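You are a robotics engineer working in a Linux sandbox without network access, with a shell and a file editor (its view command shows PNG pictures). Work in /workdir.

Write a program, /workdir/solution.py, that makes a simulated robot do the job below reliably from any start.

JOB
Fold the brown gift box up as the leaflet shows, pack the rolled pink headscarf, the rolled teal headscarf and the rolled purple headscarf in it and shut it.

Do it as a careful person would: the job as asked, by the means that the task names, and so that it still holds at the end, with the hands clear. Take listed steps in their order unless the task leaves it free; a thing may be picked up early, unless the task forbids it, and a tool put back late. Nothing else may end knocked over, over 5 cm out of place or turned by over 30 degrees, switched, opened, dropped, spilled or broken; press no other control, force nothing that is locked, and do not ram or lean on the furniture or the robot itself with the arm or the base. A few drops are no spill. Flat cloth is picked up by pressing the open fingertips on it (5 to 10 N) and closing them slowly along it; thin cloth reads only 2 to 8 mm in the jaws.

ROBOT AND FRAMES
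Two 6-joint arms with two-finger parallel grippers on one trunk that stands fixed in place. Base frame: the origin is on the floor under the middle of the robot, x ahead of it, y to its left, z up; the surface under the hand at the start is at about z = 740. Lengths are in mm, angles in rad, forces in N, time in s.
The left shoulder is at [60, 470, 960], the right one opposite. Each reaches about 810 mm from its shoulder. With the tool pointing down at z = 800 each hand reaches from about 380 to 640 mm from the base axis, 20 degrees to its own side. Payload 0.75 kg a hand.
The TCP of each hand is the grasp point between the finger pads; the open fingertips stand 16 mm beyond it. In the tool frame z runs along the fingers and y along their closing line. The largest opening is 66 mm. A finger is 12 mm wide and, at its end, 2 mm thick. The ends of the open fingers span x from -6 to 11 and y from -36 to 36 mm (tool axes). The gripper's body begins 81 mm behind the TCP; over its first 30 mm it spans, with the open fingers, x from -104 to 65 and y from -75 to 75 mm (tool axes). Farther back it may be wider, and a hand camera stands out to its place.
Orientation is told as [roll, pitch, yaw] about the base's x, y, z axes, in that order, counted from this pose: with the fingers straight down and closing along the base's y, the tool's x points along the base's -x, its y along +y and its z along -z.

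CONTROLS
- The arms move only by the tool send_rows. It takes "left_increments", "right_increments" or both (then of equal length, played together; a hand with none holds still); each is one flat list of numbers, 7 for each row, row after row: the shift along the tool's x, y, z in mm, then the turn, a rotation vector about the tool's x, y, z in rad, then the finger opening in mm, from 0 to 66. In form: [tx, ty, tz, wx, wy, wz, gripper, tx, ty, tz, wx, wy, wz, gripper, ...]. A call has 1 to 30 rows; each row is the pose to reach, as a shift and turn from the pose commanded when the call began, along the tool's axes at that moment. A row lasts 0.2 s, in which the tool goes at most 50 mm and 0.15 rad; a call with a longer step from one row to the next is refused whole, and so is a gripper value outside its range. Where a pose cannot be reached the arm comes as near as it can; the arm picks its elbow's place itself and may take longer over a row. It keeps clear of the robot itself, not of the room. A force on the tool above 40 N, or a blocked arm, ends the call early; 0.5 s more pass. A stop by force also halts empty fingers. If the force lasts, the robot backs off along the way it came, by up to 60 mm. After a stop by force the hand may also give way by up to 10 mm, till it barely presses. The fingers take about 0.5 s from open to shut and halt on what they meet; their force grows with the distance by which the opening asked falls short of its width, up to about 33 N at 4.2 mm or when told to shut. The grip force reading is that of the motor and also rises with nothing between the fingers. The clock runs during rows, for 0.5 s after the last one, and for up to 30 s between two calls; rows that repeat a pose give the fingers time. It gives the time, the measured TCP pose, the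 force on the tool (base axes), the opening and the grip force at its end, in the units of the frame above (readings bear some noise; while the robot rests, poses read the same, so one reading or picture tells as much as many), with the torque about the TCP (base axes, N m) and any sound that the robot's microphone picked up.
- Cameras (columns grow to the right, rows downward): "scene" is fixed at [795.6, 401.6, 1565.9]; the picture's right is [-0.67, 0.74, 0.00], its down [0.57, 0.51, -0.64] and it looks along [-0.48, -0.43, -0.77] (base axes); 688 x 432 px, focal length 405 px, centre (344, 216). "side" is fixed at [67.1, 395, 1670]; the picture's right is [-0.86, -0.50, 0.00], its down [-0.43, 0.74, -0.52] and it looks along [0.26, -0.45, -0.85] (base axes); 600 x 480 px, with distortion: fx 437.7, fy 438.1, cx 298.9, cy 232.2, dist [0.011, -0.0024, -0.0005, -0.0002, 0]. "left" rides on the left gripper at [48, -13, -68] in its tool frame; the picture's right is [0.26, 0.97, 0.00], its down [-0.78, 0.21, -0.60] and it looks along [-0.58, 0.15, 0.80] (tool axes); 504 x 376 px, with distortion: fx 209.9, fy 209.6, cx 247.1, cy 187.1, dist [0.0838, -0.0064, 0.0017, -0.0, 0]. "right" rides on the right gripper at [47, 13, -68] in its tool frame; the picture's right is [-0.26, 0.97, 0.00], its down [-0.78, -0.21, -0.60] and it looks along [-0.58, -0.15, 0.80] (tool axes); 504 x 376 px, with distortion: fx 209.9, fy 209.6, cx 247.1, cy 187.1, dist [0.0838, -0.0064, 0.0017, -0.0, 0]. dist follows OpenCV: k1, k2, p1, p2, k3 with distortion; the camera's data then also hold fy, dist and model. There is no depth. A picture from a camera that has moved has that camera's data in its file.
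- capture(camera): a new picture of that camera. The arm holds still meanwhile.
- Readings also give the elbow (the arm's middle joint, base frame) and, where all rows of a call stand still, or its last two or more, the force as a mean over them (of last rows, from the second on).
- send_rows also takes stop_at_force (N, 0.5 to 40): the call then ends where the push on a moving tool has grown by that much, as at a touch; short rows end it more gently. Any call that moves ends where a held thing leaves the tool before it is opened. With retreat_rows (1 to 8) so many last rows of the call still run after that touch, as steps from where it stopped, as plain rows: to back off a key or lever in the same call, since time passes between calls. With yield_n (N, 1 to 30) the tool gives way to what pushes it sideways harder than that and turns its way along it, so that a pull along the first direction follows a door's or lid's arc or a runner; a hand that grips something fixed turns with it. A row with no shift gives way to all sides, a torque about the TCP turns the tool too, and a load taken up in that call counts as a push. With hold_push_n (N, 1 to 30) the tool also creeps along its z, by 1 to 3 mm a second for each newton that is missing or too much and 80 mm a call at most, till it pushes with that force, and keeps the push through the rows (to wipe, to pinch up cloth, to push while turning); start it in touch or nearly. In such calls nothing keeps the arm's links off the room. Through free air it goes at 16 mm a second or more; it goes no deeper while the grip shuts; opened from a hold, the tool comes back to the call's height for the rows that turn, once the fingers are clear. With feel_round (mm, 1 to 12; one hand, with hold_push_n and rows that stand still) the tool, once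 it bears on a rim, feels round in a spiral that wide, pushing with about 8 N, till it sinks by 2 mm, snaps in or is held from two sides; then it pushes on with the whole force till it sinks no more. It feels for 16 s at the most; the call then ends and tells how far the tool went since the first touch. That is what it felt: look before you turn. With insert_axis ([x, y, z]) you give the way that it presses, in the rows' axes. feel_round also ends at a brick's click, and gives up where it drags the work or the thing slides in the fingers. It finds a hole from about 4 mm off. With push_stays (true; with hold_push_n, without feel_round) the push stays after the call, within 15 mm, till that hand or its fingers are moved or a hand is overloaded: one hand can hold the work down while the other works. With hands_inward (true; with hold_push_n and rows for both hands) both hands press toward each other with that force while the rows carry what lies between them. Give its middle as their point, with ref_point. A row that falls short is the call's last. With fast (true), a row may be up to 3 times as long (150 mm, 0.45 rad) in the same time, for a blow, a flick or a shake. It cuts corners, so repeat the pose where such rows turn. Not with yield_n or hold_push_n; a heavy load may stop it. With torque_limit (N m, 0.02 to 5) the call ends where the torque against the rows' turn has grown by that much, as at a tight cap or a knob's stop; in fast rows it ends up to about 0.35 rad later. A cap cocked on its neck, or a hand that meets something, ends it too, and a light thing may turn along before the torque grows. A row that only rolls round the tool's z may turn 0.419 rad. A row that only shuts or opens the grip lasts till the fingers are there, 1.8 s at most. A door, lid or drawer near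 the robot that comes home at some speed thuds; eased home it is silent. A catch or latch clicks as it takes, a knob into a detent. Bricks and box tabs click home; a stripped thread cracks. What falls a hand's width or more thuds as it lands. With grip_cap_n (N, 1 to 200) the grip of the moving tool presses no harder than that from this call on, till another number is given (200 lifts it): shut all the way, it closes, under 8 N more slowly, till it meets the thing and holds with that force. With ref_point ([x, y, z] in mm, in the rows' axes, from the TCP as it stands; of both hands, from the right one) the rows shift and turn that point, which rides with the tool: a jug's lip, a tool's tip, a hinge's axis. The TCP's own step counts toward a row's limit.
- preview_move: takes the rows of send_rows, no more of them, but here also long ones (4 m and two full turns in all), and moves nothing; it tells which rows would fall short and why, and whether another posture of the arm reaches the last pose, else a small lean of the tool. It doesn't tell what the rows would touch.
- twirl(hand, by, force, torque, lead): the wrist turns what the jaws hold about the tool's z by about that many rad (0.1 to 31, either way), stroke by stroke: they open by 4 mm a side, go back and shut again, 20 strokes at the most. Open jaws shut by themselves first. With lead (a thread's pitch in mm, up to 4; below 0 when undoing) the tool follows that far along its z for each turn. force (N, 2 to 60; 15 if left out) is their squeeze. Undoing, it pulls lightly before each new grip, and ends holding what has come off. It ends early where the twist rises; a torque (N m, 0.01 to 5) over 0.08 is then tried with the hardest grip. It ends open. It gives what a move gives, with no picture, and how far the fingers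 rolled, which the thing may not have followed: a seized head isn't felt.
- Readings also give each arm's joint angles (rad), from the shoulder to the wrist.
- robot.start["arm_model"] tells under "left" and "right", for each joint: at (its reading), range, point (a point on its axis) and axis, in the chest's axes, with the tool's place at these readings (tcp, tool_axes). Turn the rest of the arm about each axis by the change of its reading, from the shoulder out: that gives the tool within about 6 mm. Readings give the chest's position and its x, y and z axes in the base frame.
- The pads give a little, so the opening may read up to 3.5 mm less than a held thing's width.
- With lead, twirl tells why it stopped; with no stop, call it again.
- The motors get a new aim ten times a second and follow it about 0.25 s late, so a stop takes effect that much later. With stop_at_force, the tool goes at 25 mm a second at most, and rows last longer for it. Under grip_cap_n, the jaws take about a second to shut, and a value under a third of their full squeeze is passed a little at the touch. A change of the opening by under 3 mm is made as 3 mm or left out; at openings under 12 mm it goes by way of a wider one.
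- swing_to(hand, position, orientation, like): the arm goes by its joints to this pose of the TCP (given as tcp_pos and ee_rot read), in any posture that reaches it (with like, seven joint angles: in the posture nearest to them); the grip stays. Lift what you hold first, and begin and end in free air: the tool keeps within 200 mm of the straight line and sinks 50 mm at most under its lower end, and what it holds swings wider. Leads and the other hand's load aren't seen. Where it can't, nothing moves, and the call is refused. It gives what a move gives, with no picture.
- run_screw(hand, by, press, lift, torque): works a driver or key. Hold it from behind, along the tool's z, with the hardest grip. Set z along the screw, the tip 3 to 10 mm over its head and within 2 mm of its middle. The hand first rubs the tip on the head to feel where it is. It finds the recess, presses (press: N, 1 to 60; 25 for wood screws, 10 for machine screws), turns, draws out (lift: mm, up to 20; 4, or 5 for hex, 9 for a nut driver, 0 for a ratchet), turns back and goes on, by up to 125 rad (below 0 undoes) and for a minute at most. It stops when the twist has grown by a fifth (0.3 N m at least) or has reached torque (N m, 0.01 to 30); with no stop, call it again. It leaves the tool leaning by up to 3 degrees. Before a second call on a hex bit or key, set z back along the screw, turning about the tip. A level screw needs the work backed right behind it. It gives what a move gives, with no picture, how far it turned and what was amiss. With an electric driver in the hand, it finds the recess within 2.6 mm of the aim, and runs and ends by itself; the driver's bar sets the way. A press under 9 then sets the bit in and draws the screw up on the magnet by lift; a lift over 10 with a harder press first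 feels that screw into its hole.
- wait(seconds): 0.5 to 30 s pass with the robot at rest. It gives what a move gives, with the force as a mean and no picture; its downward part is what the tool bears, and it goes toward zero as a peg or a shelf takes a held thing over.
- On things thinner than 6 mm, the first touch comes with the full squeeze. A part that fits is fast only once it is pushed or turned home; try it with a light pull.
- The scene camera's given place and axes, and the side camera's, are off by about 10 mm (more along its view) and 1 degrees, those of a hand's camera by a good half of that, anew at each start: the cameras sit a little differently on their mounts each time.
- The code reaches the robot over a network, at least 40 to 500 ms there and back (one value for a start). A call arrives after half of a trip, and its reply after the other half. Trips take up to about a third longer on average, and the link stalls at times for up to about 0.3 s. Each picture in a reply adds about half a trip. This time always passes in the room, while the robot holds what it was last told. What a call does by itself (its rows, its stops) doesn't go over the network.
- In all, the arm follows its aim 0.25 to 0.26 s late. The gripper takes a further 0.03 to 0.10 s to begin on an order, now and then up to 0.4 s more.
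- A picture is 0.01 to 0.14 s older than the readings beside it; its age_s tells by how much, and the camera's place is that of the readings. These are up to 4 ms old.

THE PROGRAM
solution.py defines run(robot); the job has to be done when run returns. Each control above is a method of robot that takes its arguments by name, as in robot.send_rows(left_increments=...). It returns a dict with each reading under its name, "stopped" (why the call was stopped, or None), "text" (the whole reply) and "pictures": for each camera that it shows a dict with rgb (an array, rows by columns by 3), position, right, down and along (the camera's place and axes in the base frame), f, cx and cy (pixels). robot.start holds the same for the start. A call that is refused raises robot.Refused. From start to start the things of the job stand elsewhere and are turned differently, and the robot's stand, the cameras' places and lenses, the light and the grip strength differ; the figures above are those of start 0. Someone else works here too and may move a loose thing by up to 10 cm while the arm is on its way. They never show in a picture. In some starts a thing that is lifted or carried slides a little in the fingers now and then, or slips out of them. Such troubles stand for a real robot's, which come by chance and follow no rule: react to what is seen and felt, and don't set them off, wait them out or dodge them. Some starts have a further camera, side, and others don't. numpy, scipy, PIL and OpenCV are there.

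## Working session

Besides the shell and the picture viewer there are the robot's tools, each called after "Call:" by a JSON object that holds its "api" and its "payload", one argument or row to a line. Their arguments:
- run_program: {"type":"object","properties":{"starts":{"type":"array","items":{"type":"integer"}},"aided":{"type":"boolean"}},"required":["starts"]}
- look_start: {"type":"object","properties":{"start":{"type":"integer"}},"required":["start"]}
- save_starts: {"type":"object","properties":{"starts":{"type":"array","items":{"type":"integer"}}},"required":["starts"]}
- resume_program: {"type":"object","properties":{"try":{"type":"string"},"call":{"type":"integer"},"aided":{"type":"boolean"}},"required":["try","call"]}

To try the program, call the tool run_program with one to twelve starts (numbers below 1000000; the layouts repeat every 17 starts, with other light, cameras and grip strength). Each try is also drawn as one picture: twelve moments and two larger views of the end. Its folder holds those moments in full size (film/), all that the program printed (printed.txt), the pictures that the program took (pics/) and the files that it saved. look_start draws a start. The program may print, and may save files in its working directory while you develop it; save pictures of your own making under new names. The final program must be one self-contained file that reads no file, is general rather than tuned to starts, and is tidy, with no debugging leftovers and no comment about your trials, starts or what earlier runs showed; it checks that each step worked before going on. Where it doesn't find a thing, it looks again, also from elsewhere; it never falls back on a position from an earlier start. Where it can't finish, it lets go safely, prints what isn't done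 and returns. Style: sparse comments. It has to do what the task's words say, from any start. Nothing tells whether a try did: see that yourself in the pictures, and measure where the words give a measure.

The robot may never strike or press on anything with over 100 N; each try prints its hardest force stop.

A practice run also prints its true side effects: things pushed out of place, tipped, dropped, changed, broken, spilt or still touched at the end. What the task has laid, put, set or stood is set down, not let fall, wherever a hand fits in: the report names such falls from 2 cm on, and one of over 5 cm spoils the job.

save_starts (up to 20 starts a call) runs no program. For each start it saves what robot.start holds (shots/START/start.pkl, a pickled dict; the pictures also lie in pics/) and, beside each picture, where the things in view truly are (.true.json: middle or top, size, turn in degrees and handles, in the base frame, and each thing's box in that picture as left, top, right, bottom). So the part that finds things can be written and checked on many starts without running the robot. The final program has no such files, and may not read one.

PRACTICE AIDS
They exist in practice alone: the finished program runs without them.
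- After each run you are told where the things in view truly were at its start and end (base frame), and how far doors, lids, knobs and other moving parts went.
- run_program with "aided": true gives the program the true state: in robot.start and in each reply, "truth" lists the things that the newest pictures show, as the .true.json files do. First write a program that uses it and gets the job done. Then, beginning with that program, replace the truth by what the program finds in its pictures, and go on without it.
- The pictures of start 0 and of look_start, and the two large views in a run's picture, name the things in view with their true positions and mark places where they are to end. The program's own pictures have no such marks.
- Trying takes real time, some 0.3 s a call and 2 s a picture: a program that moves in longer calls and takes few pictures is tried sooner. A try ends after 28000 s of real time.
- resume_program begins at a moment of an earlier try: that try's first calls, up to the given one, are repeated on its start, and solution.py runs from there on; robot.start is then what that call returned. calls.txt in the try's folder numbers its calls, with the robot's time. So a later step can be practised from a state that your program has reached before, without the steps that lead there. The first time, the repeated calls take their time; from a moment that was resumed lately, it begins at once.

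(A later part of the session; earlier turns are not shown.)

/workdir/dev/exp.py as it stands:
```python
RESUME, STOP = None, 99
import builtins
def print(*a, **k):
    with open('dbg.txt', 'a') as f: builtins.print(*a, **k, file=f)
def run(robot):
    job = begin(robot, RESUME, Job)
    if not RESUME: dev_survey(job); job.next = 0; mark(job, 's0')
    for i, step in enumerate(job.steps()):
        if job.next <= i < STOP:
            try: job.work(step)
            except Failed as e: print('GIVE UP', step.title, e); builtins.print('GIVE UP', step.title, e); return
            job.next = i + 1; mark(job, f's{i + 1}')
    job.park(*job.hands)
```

```bash
cd /workdir; cp -r src backup/src_055; python3 dev/rep.py '055*' | cut -c1-420
```

```text
== 055_start19
gauge [-1.1 -1.2  0.2] pi [-1.7  0.9 -0.1] te [-1.5 -0.4  1.2] pu [-1.1  0.3  1.6] leaf [714.    4.7] 17
 |s0 92:side+=16 124:side+=76 159:side+=79 |s1 182:side-=23 213:side-=76 |s2 247:fe+=81 |s3 285:be+=79(mv -8,-2,-1) |s4 > 318:base 352:fe-=80 |s5 389:be-=80 |s6 437:top12 463:top50 |s7 > 495:base 516:front29(mv -8,-2,0)(sh 0.42)(ERR [-7.4, -1.5, 0.1]){side+:(71,79),side-:(81,72)}
  rolling the front wall in: the box isn't as it should be
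 532:front27 ~587 ~594 627:front89 |s8 651:wing+=11 679:wing+=89 |s9 > 714:base 738:wing-=21 771:wing-=96 |s10 795:flap25 823:flap49 |s11 853:back17,lid0 877:back34,lid9 |s12 922:base |s13 972:base |s14 1021:base |s15 1047:back90,lid62{backear+:(83,90),wing+:(78,89),backear-:(82,90)} 1070:back87,lid89(sh 0.54){backear+:(82,89),wing+:(78,89),backear-:(78,89)} 1089:back87,lid89{flap:(50,87),backear+:(84,89),wing+:(78,8
== 055_start22
gauge [ 5.4 10.5  1.4] pi [-7.6 -3.1  2. ] te [ 5.2 -2.2  4.3] pu [ 4.9 -2.5  3. ] leaf [664.1 147.3] 13
 |s0 ~107
  TROUBLE 110 ['stops so far: 1, the hardest at 51 N', 'stopped in row 7 (right hand): the force on the tool passed its limit at 51 N (the readings ar
  raising the far side: stopped in row 7 (right hand): the force on the tool passed its limit at 51 N (the readings are from after the stop); 
 127:side+=0 > 159:base(mv 7,16,-3) 181:side+=12 208:side+=76 |s1 > 239:base 260:side-=17 291:side-=80 |s2 > 320:base 357:fe+=83 |s3 ~381 398:be+=85 |s4 438:fe-=83 |s5 475:be-=81(ERR [3.5, -0.9, 0.0]) |s6 > 507:base 529:top8(ERR [3.4, -0.7, -0.4]) 554:top50 |s7 > 587:base > 616:base 634:front23(ERR [3.5, -0.0, -0.1]){top:(53,48)}
  TROUBLE 694 ['stops so far: 2, the hardest at 51 N', 'stopped in row 2 (right hand): the force on the tool passed its limit at 46 N (the readings ar
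  rolling the front wall in: stopped in row 2 (right hand): the force on the tool passed its limit at 46 N (the readings are from after the st
 714:front88 |s8 736:wing+=15(ERR [4.9, -1.5, -0.0]) 764:wing+=92 |s9 > 797:base(mv 0,6,-0)(ERR [3.9, -0.6, -0.0]) 819:wing-=15(ERR [4.3, 0.9, 0.0]) 852:wing-=96(ERR [4.3, -0.9, -0.0]) |s10 874:flap27(ERR [5.1, -2.0, 0.0]) 900:flap51(ERR [4.4, 0.3, -0.1]) |s11 928:back17,lid0(ERR [4.3, -1.5, -0.3]) 952:back37,lid2(ERR [4.3, -0.9, 0.1]) |s12 999:base(ERR [3.8, -1.0, -0.3]) |s13 1044:base(ERR [3.3, -1.0, -0.2]) |s14 10
  shutting the lid: the lid doesn't come over
 1117:back48,lid33(ERR [3.7, -1.9, -0.1]) 1139:back90,lid63(ERR [3.5, 0.5, -0.2]){backear+:(84,90),wing+:(78,92),backear-:(82,90)} 1160:back86,lid89(sh 0.53)(ERR [3.2, -0.3, -0.4]){lid:(89,95),flap:(92,85),backear+:(84,90),wing+:(77,91),backear-:(78,90)} 1179:back86,lid90(ERR [3.8, -1.7, -0.0]){lid:(90,95),flap:(50,85),backear+:(84,90),wing+:(77,91),backear-:(82,89)} |s16
== 055_start26
gauge [4.9 2.7 0.2] pi [-1.4 -1.8  0.3] te [  1.2  -1.8 -20.5] pu [ 0.5 -5.3  2.2] leaf [510.7 -22. ] 4
 |s0 92:side+=12 124:side+=76 |s1 > 156:base(mv -17,-2,-4) > 186:base > 217:base 240:side-=4
  raising the near side: the side- stayed flat
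 257:side-=0 277:side-=32 306:side-=76 |s2 > 337:base 374:fe+=81(mv -6,2,-0) |s3 409:be+=80(mv -7,0,-1) |s4 > 440:base
  TROUBLE 451 ["left hand out of reach, approached as far as the arm can: row 1 (row 1: the arm would meet the robot's body; short by 5.0 mm and 0.0 r
  folding in the near front ear: a pose was out of reach
 471:fe-=2(mv 9,5,-1) 507:fe-=81 |s5 548:be-=79 |s6 > 602:base 625:top11{frontear+:(75,80)} 653:top51 |s7 > 685:base 703:front29(sh 0.42)(ERR [-5.3, -2.5, 0.3]){side+:(70,77),side-:(80,73),backear-:(74,79)}
  rolling the front wall in: the box isn't as it should be
 719:front26
  TROUBLE 793 ['stops so far: 1, the hardest at 56 N', 'stopped in row 2 (right hand): the force on the tool passed its limit at 56 N (the readings ar
  rolling the front wall in: stopped in row 2 (right hand): the force on the tool passed its limit at 56 N (the readings are from after the st
 813:front88 |s8 > 847:base(mv 1,10,-2)(sh 0.54) 871:wing+=19 896:wing+=91 |s9 > 928:base 951:wing-=24{wing+:(96,90)} 984:wing-=96 |s10 1006:flap31 1029:flap46 |s11 1083:back17,lid0 1107:back34,lid6{backear-:(78,84)} |s12 ~1119
  packing the pink headscarf: the headscarf is not in the fingers
 1136:base 1198:base |s13 1250:base |s14 1296:base |s15
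  shutting the lid: the lid doesn't come over
 1331:back48,lid33 1355:back91,lid62{backear+:(82,90),wing+:(75,90),backear-:(83,90)} 1379:back87,lid92{flap:(91,84),backear+:(82,90),wing+:(75,90),backear-:(83,90)} 1398:back87,lid89{lid:(89,95),backear+:(84,90),wing+:(75,90),backear-:(84,89)} |s16
== 055_start28
gauge [0.4 4.3 1.1] pi [-4.   0.6 -0.2] te [3.8 1.3 0.4] pu [-5.2 -0.7  4.1] leaf [539.3  51. ] 12
 |s0 93:side+=19 124:side+=77 |s1 > 156:base(mv -3,-9,2) 180:side-=17 211:side-=80 |s2 ~232 254:fe+=89(mv -7,1,-0) |s3 > 288:base 324:be+=82(mv -6,1,-1) |s4 > 356:base 393:fe-=83 |s5 433:be-=81 |s6 > 464:base 485:top11 513:top51 |s7 560:front30(sh 0.54)
  TROUBLE 627 ['stops so far: 1, the hardest at 52 N', 'stopped in row 2 (right hand): the force on the tool passed its limit at 52 N (the readings ar
  rolling the front wall in: stopped in row 2 (right hand): the force on the tool passed its limit at 52 N (the readings are from after the st
 647:front88 |s8 > 680:base 701:wing+=20 728:wing+=92 |s9 > 760:base 782:wing-=10 812:wing-=97 |s10 835:flap31 858:flap49 |s11 888:back22,lid-4 912:back38,lid3 |s12 981:base |s13 1024:base |s14 1070:base |s15
  shutting the lid: the lid doesn't come over
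 1103:back48,lid33 1127:back91,lid61{backear+:(82,90),wing+:(77,92),backear-:(83,90)} 1148:back87,lid85{backear+:(80,89),wing+:(77,91),backear-:(78,89)} 1168:back86,lid90{flap:(50,86),backear+:(82,90),wing+:(77,91),backear-:(83,90)} |s16
== 055_start29
gauge [-2.5 -0.2 -0.2] pi [ 2.1 -2.1 -1.4] te [ 2.6 -1.5 -2.4] pu [ 0.7 -0.7  1. ] leaf [491.2 -29.7] -1
 |s0 93:side+=16 122:side+=76 158:side+=81 |s1 > 218:base(mv -4,-8,1) > 280:base(mv 3,-9,2) 301:side-=13 329:side-=78 |s2 > 362:base(mv 5,14,-5) > 418:base(mv 4,10,-0) 455:fe+=82 |s3 490:be+=81(mv -6,-2,-1) |s4 > 524:base(mv -1,-7,0) 562:fe-=79 |s5 > 591:base 628:be-=81(mv 7,-0,1) |s6 > 657:base 679:top12 710:top54 |s7 > 743:base(mv 2,9,-1) 762:front26(sh 0.52) ~802
  TROUBLE 820 ['stops so far: 1, the hardest at 54 N', 'stopped in row 2 (right hand): the force on the tool passed its limit at 54 N (the readings ar
  rolling the front wall in: stopped in row 2 (right hand): the force on the tool passed its limit at 54 N (the readings are from after the st
 840:front88 |s8 > 874:base(mv -0,9,-1) 897:wing+=9 924:wing+=91 |s9 > 958:base(mv 4,9,1) 981:wing-=2
  folding in the near wing: the wing- stayed flat
 997:wing-=0 1019:wing-=5
  folding in the near wing: the wing- stayed flat
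 1035:wing-=2 1057:wing-=2
  folding in the near wing: the wing- stayed flat
 1073:wing-=2 1092:wing-=0
  folding in the near wing: the wing- stayed flat
 1108:wing-=1 confirm 1111 0.03 [-16.  -10.  -17.2] 1129:wing-=1
  folding in the near wing: the wing- stayed flat
 1145:wing-=1 1167:wing-=13 1201:wing-=96 |s10 1224:flap41 1251:flap51 |s11 1281:back23,lid-4{wing+:(55,91)} 1305:back36,lid2 |s12 1355:base |s13 1411:base |s14 1461:base |s15
  shutting the lid: the lid doesn't come over
 1496:back48,lid32 1518:back90,lid62{backear+:(84,90),wing+:(82,91),backear-:(83,90)} 1538:back87,lid85{flap:(104,91),backear+:(84,89),wing+:(62,91),backear-:(80,89),wing-:(96,90)} 1558:back81,lid96{back:(81,87),flap:(50,87),backear+:(84,90),wing+:(63,90),backear-:(83,90),wing-:(98,90)} |s16
== 055_start31
gauge [ 2.3  0.7 -0.1] pi [-0.2  1.2  0.2] te [ 1.   1.3 -2.8] pu [-0.6 -0.9  1.8] leaf [ 535.6 -121. ] 18
 |s0
  TROUBLE 75 ["left hand out of reach, approached as far as the arm can: row 1 (row 1: the arm would meet the robot's body; short by 3.0 mm and 0.0 ra
  raising the far side: a pose was out of reach
 93:side+=0 113:side+=0
  raising the far side: the side+ stayed flat
 130:side+=0
  TROUBLE 135 ["left hand out of reach, approached as far as the arm can: row 1 (row 1: the arm would meet the robot's body; short by 8.0 mm and 0.017
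  raising the far side: a pose was out of reach
 152:side+=0 175:side+=14{backear+:(6,0)} 205:side+=80 |s1 > 268:base(mv -21,1,-4) > 297:base 319:side-=0
  raising the near side: the side- stayed flat
 336:side-=0 356:side-=18 385:side-=83 |s2 > 415:base 451:fe+=83 |s3 > 488:base 526:be+=80 |s4 > 557:base 588:fe-=82 |s5 625:be-=81 |s6 > 689:base(mv 6,-10,2) 711:top12 737:top53{top:(53,47),inner:(0,5)} |s7 > 768:base{inner:(0,5)} 785:front26(sh 0.50){inner:(0,5)} ~830 ~832 871:front89 |s8 > 906:base 925:wing+=11 957:wing+=97 |s9 > 989:base 1010:wing-=29 1040:wing-=96 |s10 1063:flap34 1088:flap50 |s11 1121:back19,li
  shutting the lid: the lid doesn't come over
 1325:back48,lid33 1348:back90,lid61{backear+:(84,90),backear-:(83,90)} 1372:back88,lid91(sh 0.52){flap:(92,84),backear+:(84,89),backear-:(79,89)} 1391:back87,lid89{lid:(89,95),flap:(50,84),backear+:(84,89),backear-:(83,89)} |s16
```

View /workdir/runs/055_start31/film.png

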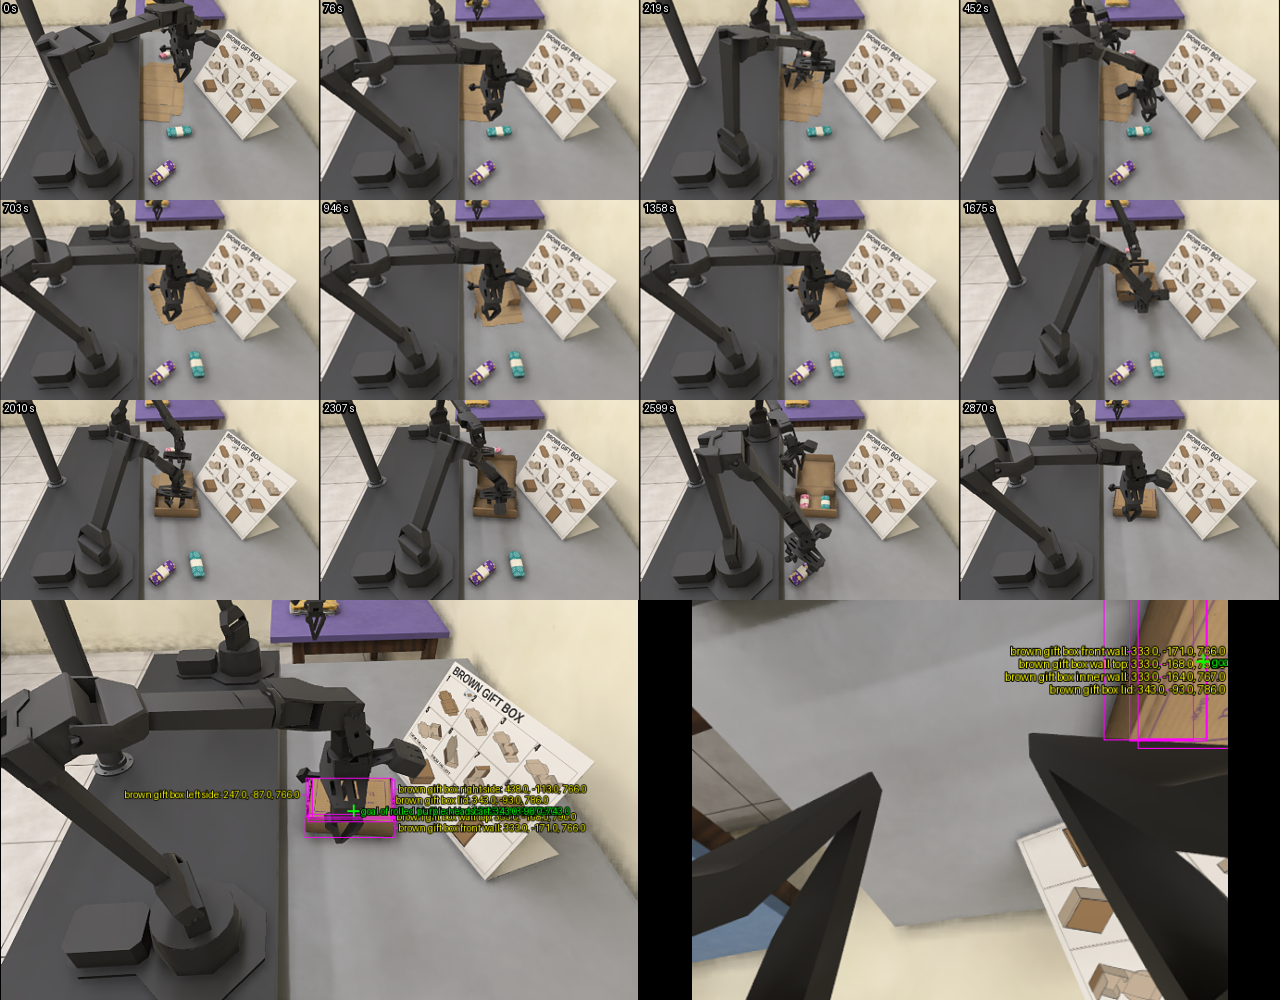

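```bash
cd /workdir; cat > dev/lg.sh <<'E'
#!/bin/bash
# lg.sh RUN from to [l|r]
f=/workdir/runs/$1/log.txt
case $4 in
r) awk -v a=$2 -v b=$3 '$1>=a && $1<=b' $f | sed -E 's/ t[0-9]+ l tip\[[^]]*\] m\S* o\S* (F\[[^]]*\])[^|]*\| / \1 /; s/ q5=\S*//; s/ +/ /g' | cut -c1-130;;
l) awk -v a=$2 -v b=$3 '$1>=a && $1<=b' $f | sed -E 's/ t[0-9]+//; s/ q5=\S* \| r tip\[[^]]*\] m\S* o\S* (F\[[^]]*\]) w\S* g\S* q5=\S*/ R\1/; s/ +/ /g' | cut -c1-130;;
*) awk -v a=$2 -v b=$3 '$1>=a && $1<=b' $f | sed -E 's/ t[0-9]+//; s/ q5=\S*//g; s/ +/ /g' | cut -c1-170;;
esac
E
chmod +x dev/lg.sh; for s in 19 22 26 28 29 31; do echo == $s; grep -E " (rolled|squeezed|down|jam) " runs/055_start$s/dbg.txt | sed -E 's/ d\[.*H\[[^]]*\]//; s/ +/ /g' | cut -c1-190; done; dev/lg.sh 055_start28 618 628 r
```

```text
== 19
 592 rolled tips [-26.2 26.4 2.1 30.4] w28.1/28 g2 F[-0.5 -0.8 4.9] [396.0, -21.0] 1.0 {'top': 97.0, 'inner': 45.9, 'front': 90.2, 'front ear+': 89.8, 'front ear-': 89.8, 'side+': 90.1, 'sid
 604 squeezed tips [-9.6 13.8 3.4 17.2] w13.0/0 g25 F[-2.4 -5.1 2. ] [399.0, -20.0] 2.0 2 {'inner': 110.5, 'top': 69.5, 'back': 2.5}
 606 down 0 0 tips [-9.5 11.4 0.2 12.6] w9.4/0 g25 F[ 1.7 0.8 -2.6] [399.0, -20.0] 2.0 1 {'back': 0.6}
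 608 down 12 0 tips [-9.2 9.5 0.5 10.8] w9.4/0 g24 F[ 2.8 -0.7 16.1] [399.0, -20.0] 2.0 {'inner': 109.5, 'top': 70.6}
 610 down 18 2 tips [-9.1 8. 4.9 11.4] w14.0/0 g25 F[-2.8 -8.2 18.4] [399.0, -20.0] 2.0 {'inner': 100.4, 'top': 80.0}
== 22
 679 rolled tips [-21.8 19.8 3. 23.5] w24.6/28 g4 F[0.4 1.9 4.9] [388.0, -33.0] -2.0 {'inner': 52.2, 'top': 97.0, 'front': 90.3, 'front ear+': 89.8, 'front ear-': 89.8, 'side+': 90.3, 'side-
 687 squeezed tips [-8.2 7.3 6.7 11.4] w15.0/0 g24 F[-1.5 -4.1 1.9] [388.0, -33.0] -2.0 {'inner': 109.9, 'top': 70.1, 'side+': 89.1, 'side-': 89.1}
 689 down 0 0 tips [-7.7 7.8 2.5 9.3] w9.9/0 g25 F[0.2 0.5 1.5] [388.0, -33.0] -1.0 {}
 691 down 12 0 tips [-7.8 8.4 2.5 9.9] w9.9/0 g25 F[-5.8 -6.7 22.5] [388.0, -33.0] -1.0 {'inner': 106.5, 'top': 73.7}
 693 down 18 2 tips [-7.2 5.9 7.7 9.9] w15.0/0 g24 F[-6.2 -9.8 27. ] [388.0, -32.0] -1.0 {'inner': 100.1, 'top': 80.3}
== 26
 778 rolled tips [-26.2 22.4 3.3 26.3] w29.3/28 g3 F[-0.5 -3. 8. ] [366.0, 26.0] 1.0 {'top': 98.2, 'inner': 46.0, 'front': 90.5, 'front ear+': 90.2, 'front ear-': 90.2, 'side+': 90.1, 'side-
 786 squeezed tips [-7.5 8. 6.9 11.9] w14.5/0 g24 F[ -8.9 -13.2 5.6] [367.0, 27.0] 1.0 {'inner': 109.5, 'top': 70.6}
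 788 down 0 0 tips [-7.8 9.4 2.1 10.7] w9.5/0 g24 F[ 0.2 -0.4 4.9] [367.0, 27.0] 1.0 {}
 790 down 12 0 tips [-7. 9.2 2.9 10.5] w9.5/0 g24 F[-0.4 -4.6 21.7] [367.0, 27.0] 1.0 {'inner': 106.8, 'top': 73.4}
 792 down 18 2 tips [-7.6 7.2 6.7 10.8] w14.3/0 g24 F[ -6.8 -12.9 28.1] [367.0, 27.0] 1.0 {'inner': 100.3, 'top': 80.1}
== 28
 606 rolled tips [-24.4 23.8 3.6 27.7] w27.8/28 g3 F[-1.8 -0.1 6.5] [381.0, -31.0] 4.0 {'top': 90.8, 'inner': 56.5, 'front': 90.1, 'front ear+': 92.0, 'back ear+': 84.3, 'front ear-': 92.1, 
 614 squeezed tips [-7.2 8.9 6.6 12.4] w13.9/0 g31 F[-2.7 -4.5 4.6] [382.0, -31.0] 5.0 {'inner': 110.3, 'top': 69.7, 'front ear+': 90.0, 'front ear-': 90.0}
 616 down 0 0 tips [-7.2 9.4 2.4 10.7] w9.3/0 g32 F[-2.3 -0.3 1.9] [382.0, -31.0] 5.0 {}
 618 down 12 0 tips [-7.6 10.1 2.1 11.4] w9.3/0 g33 F[-3.4 -4.7 22.8] [382.0, -31.0] 5.0 {}
 620 down 18 0 tips [-7.5 8.2 6.4 11.7] w13.9/0 g33 F[-3.4 -7.1 29.3] [382.0, -31.0] 5.0 {'inner': 102.8, 'top': 77.6}
 622 down 22 0 tips [-7.5 8.2 6.4 11.7] w13.9/0 g33 F[-2.4 -6.4 34.8] [382.0, -31.0] 5.0 {'top': 78.6}
 624 down 0 0 tips [-7.6 8.1 3.6 10. ] w11.0/0 g26 F[-0.8 0. 2.3] [383.0, -31.0] 5.0 {}
 626 down 22 2 tips [-6.8 5.4 9.1 10.3] w16.2/0 g33 F[-2.6 -6.8 31.9] [383.0, -31.0] 5.0 {'inner': 101.0}
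== 29
 805 rolled tips [-23.4 19.6 5.1 23.5] w28.3/28 g2 F[2.8 4.8 4.1] [367.0, 42.0] -1.0 {'inner': 55.2, 'top': 98.3, 'front': 90.2, 'front ear+': 89.8, 'front ear-': 89.8, 'side+': 90.3, 'side-
 813 squeezed tips [-8.5 12.2 4.6 15.5] w13.1/0 g33 F[-4. -6.5 2.8] [367.0, 42.0] 0.0 {'inner': 109.7, 'top': 70.4}
 815 down 0 0 tips [-8.8 13.5 0.8 14.6] w9.2/0 g33 F[-0.1 0.7 3.3] [368.0, 43.0] 0.0 {}
 817 down 12 0 tips [-8.6 12.4 0.9 13.7] w9.2/0 g33 F[-3.7 -7.2 23.9] [368.0, 43.0] 0.0 {'inner': 108.8, 'top': 71.4}
 819 down 18 2 tips [-8.7 10.5 4.3 13.6] w12.9/0 g33 F[-3.5 -8.8 28.4] [368.0, 43.0] 0.0 {'inner': 100.7, 'top': 79.8}
== 31
 836 rolled tips [-24.4 22.3 2.4 25.8] w26.6/28 g2 F[1.6 4.1 4.4] [362.0, 31.0] -1.0 {'top': 98.0, 'inner': 51.8, 'front': 90.3, 'front ear+': 89.8, 'front ear-': 89.8, 'side+': 90.2, 'side-
 848 squeezed tips [-9.5 18.5 2. 21.2] w11.4/0 g30 F[-1.5 -3.2 2.8] [362.0, 32.0] 0.0 2 {'inner': 110.6, 'top': 69.4, 'back': 2.2}
 850 down 0 0 tips [-9.1 14. 0.4 15.2] w9.2/0 g23 F[ 1.8 2.5 -1. ] [363.0, 32.0] 0.0 {'back': 0.0}
 852 down 12 0 tips [-9.5 15.1 0. 16.3] w9.2/0 g23 F[-1.9 -3.8 16.5] [363.0, 32.0] 0.0 {}
 854 down 18 2 tips [-9.5 13. 3.5 16.1] w13.0/0 g32 F[-1.6 -4.6 24.8] [363.0, 32.0] 0.0 {'inner': 100.7, 'top': 79.8}
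619 F[-1. 1.7 23.8] r tip[390.8 -95.7 749.9] m7.6 o40 F[-3.4 -7.1 29.3] w13.9 g33 
621 F[-2.3 2.4 23.5] r tip[390.8 -95.7 749.9] m4.7 o50 F[-2.4 -6.4 34.8] w13.9 g33 
623 F[-3.2 3.8 25.2] r tip[390.8 -94.3 749. ] m5.4 o3 F[-0.8 0. 2.3] w11.0 g26 
625 F[-0.7 1.8 23.1] r tip[391.1 -97.4 747.9] m6.5 o45 F[-2.6 -6.8 31.9] w16.2 g33 
627 F[-1. -0.7 0.4] r tip[ 390.8 -104.8 750. ] m7.7 o6 F[-0.5 -0.5 -0.1] w30.2 g0 stopped in row 2 (right hand): the force on the 
628 F[ 0.3 -0.8 5.6] r tip[ 391.2 -104.3 750.4] m7.4 o6 F[-1.4 -1.5 0.5] w29.9 g0 
```

```bash
cd /workdir; for s in 19 26 28; do echo == $s; sed -n '/MARK s15/,$p' runs/055_start$s/dbg.txt | grep -v "^ L" | sed -E 's/ +/ /g' | cut -c1-230; done; dev/lg.sh 055_start28 1077 1092 l; echo; dev/lg.sh 055_start19 1029 1040 l
```

```text
== 19
MARK s15 1022
 1028 close 10 (0, 1) [ 0. -0.7 -0.7] (0, -1) w0.0/0 g19 F[ 2.1 -0.8 22. ] [396.0, -68.0] -1.0 {}
 1038 over w51.8/52 g0 F[-5.4 9.8 8.3] d[0.5 0.8] H[ 1.9 -2.4 20.8] [396.0, -68.0] -1.0 {'top': 83.7, 'inner': 95.4, 'back': 90.5, 'lid': 59.8, 'back ear+': 90.1, 'back ear-': 90.1}
 1055 bent w0.0/0 g20 F[-2.3 -5.3 0.3] d[-1.8 -3. ] H[3.3 1.9 4.2] [396.0, -72.0] -1.0 {'flap': 101.8, 'lid': 63.1}
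 1061 lowered L[ 0.5 2.5 11. ] m2.3 w0.0/0 g19 F[-0.2 -5.6 -1.2] d[-0.8 0. ] H[ 0.5 2.5 11. ] [396.0, -73.0] -1.0 {'flap': 100.2, 'back': 86.4, 'lid': 82.7}
 1075 pressed m4.7 w63.7/63 g0 F[-1.6 3.3 4.6] [395.0, -70.0] -1.0 {}
MARK s16 1090
== 26
MARK s15 1297
 1304 close 10 (0, 1) [ 0. -0.7 -0.7] (0, -1) w0.0/0 g19 F[ 0.4 -1. 20. ] [386.0, -65.0] -1.0 {}
shutting the lid: the lid doesn't come over
 1338 close 10 (0, 1) [ 0. -0.7 -0.7] (0, -1) w0.0/0 g19 F[-1.4 -0.7 20.5] [387.0, -64.0] -1.0 {'front ear-': 90.5, 'front ear+': 90.5}
 1346 over w53.0/52 g0 F[0.2 3.2 4.1] d[-0.3 -1. ] H[ 1. -2.9 18.5] [387.0, -64.0] -1.0 {'lid': 61.9, 'back': 90.5, 'back ear+': 90.0, 'front ear+': 89.6, 'back ear-': 90.0}
 1364 bent w0.0/0 g19 F[ 0.1 -4.4 -2.1] d[-10. -6.] H[-1.1 5.2 7. ] [377.0, -70.0] -2.0 {'flap': 103.0}
 1370 lowered L[ 1.3 -0.9 7.7] m14.2 w0.0/0 g18 F[-1.4 -1.2 -0.9] d[-0.3 3.2] H[ 1.3 -0.9 7.7] [378.0, -66.0] -2.0 {'back': 87.6, 'flap': 84.4, 'lid': 95.3}
 1384 pressed m5.3 w63.6/63 g0 F[-0.3 -0.7 1. ] [378.0, -66.0] -2.0 {}
MARK s16 1399
== 28
MARK s15 1071
 1077 close 10 (0, 1) [ 0. -0.7 -0.7] (0, -1) w0.0/0 g26 F[ 3.3 0.8 18.1] [393.0, -72.0] -1.0 {}
shutting the lid: the lid doesn't come over
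 1111 close 10 (0, 1) [ 0. -0.7 -0.7] (0, -1) w0.0/0 g26 F[ 0.6 0.7 22.2] [394.0, -71.0] -1.0 {}
 1118 over w52.5/52 g2 F[-3. 5.5 4.5] d[ 0.6 -0.2] H[ 0.6 2.3 20.5] [394.0, -71.0] -1.0 {'lid': 61.0, 'back': 90.5, 'back ear+': 90.0, 'back ear-': 90.0}
 1134 bent w0.0/0 g26 F[-1.1 -4.4 -0.2] d[-3. -3.8] H[0.8 2.2 2.9] [391.0, -76.0] -1.0 {'flap': 101.3}
 1139 lowered L[-0.6 4.4 9.1] m1.6 w0.0/0 g26 F[-2.2 -6.7 0.5] d[0.9 1.6] H[-0.6 4.4 9.1] [392.0, -77.0] -1.0 {'flap': 100.0, 'back': 86.5, 'lid': 82.8}
 1154 pressed m3.2 w62.6/63 g3 F[ 0.2 -0.4 7.2] [392.0, -76.0] -1.0 {'lid': 93.5, 'flap': 86.2}
MARK s16 1169
1078 l tip[401.4 203.4 826.8] m260.5 o3 F[ 0.6 -0.7 1. ] w7.0 g0 RF[ 4. 2.2 20.2] 
1079 l tip[397. 153.3 825.4] m47.5 o10 F[-2.6 1.5 1.3] w7.0 g0 RF[ 2.9 2.4 20. ] 
1080 l tip[397.4 125. 860.8] m45.9 o21 F[ 0.2 1.7 -0.5] w6.7 g0 RF[ 5.4 1.9 20. ] 
1081 l tip[396.6 74.5 890. ] m58.0 o12 F[-2.1 2.9 0. ] w6.7 g0 RF[ 3.7 0.8 17.5] 
1082 l tip[393.8 17.2 897.2] m56.8 o13 F[-2.4 3.5 1. ] w6.7 g0 RF[ 5.2 0.9 19.1] 
1083 l tip[395.2 -7.3 887.3] m26.6 o14 F[-2.9 4.7 -0.4] w6.7 g0 RF[ 5.5 0.3 18.6] 
1084 l tip[396.1 -3.8 832. ] m58.4 o7 F[0.4 0.5 2.7] w65.8 g0 RF[ 5.5 0.6 19.8] 
1085 l tip[396.3 -5.5 807. ] m24.9 o9 F[-1.8 2.9 3.9] w66.1 g1 RF[ 2.8 0.7 18.8] 
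1086 l tip[396.2 -12.9 799.3] m10.1 o12 F[-5.9 12.9 10.1] w52.2 g0 RF[ 4.1 -0.5 17.8] 
1087 l tip[395.5 -12.4 799. ] m0.9 o1 F[-1.9 4.5 7.2] w53.1 g1 RF[ 4.2 0.2 17.8] 
1088 l tip[395.4 -12.7 799.1] m0.9 o1 F[-2.7 3.8 8.2] w53.1 g0 RF[-1.1 -3. 7.6] 
1089 l tip[395.1 -12. 799.7] m1.6 o15 F[-1.7 1.4 2. ] w52.8 g0 RF[-1.6 -2. 7.2] 
1090 l tip[396.6 7.3 859.2] m63.7 o21 F[ 2.9 -2.7 -1. ] w52.8 g0 RF[-1.4 -2. 7.7] 
1091 l tip[396.1 7.8 859.3] m3.3 o21 F[ 2.7 -3.4 -0.8] w52.8 g0 RF[-2. -1.8 3.7] 
1092 l tip[396.6 8.1 859.9] m3.1 o20 F[ 3.4 -2. -0.7] w52.8 g0 RF[ 2.8 1.4 -1.8] 

1029 l tip[402.1 194.4 834.8] m250.6 o6 F[-0.3 0. 0.6] w6.5 g0 RF[ 2.7 1. 23. ] 
1030 l tip[398.4 146. 835.4] m47.9 o3 F[-1.5 1.9 0.6] w6.5 g0 RF[ 1.8 0.9 21.5] 
1031 l tip[398.3 115.6 869.2] m47.3 o10 F[-0.2 0.5 -2.8] w6.1 g0 RF[ 1.8 0.4 22.9] 
1032 l tip[398.9 61.4 893. ] m59.2 o4 F[-1.5 3. 0.3] w6.1 g0 RF[ 0. -0.5 22.9] 
1033 l tip[397.9 4.1 896.8] m56.9 o6 F[-2.5 3.7 0.7] w6.1 g0 RF[ 1.8 -1.2 21.3] 
1034 l tip[397.4 -9.1 888.5] m14.7 o5 F[-2. 3.8 1.3] w6.1 g0 RF[-0.9 -2.9 21.8] 
1035 l tip[399.8 -4.4 833.4] m57.1 o13 F[0.2 1.6 3.9] w65.9 g0 RF[ 2.7 -2.1 21.1] 
1036 l tip[398. -6.6 806.5] m25.6 o10 F[-1.3 3.7 3.5] w65.9 g0 RF[ 0.2 -1.5 23.1] 
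1037 l tip[398. -14.5 799.1] m11.7 o12 F[-5.4 9.8 8.3] w51.8 g0 RF[ 1.9 -2.4 20.8] 
1039 l tip[398. -14.3 799.1] m3.6 o12 F[-6. 9.6 7.7] w51.8 g0 RF[-1.8 -2.7 2.6] 
1040 l tip[398.7 -15.2 799.4] m3.6 o12 F[-2.6 6.7 6.3] w52.2 g0 RF[ 1.9 -1.1 -3.2] 
```

```bash
cd /workdir; wc -l src/*; cat build.sh go.sh
```

```text
   163 src/10_kin.py
   113 src/20_rig.py
   128 src/30_view.py
   158 src/40_box.py
   133 src/45_room.py
   140 src/47_find.py
   169 src/48_fit.py
   313 src/50_moves.py
   177 src/55_look.py
   309 src/60_fold.py
   190 src/70_lid.py
   167 src/80_pack.py
   148 src/90_job.py
  2308 total
#!/bin/bash
cd /workdir; cat src/*.py "$@" > solution.py; python3 -m py_compile solution.py
#!/bin/bash
# go.sh [RESUME|None] [STOP]
cd /workdir; r=None; [ "$1" != None ] && r="'$1'"
sed -i "1s|.*|RESUME, STOP = $r, ${2:-99}|" dev/exp.py; ./build.sh dev/dbg.py dev/exp.py
```

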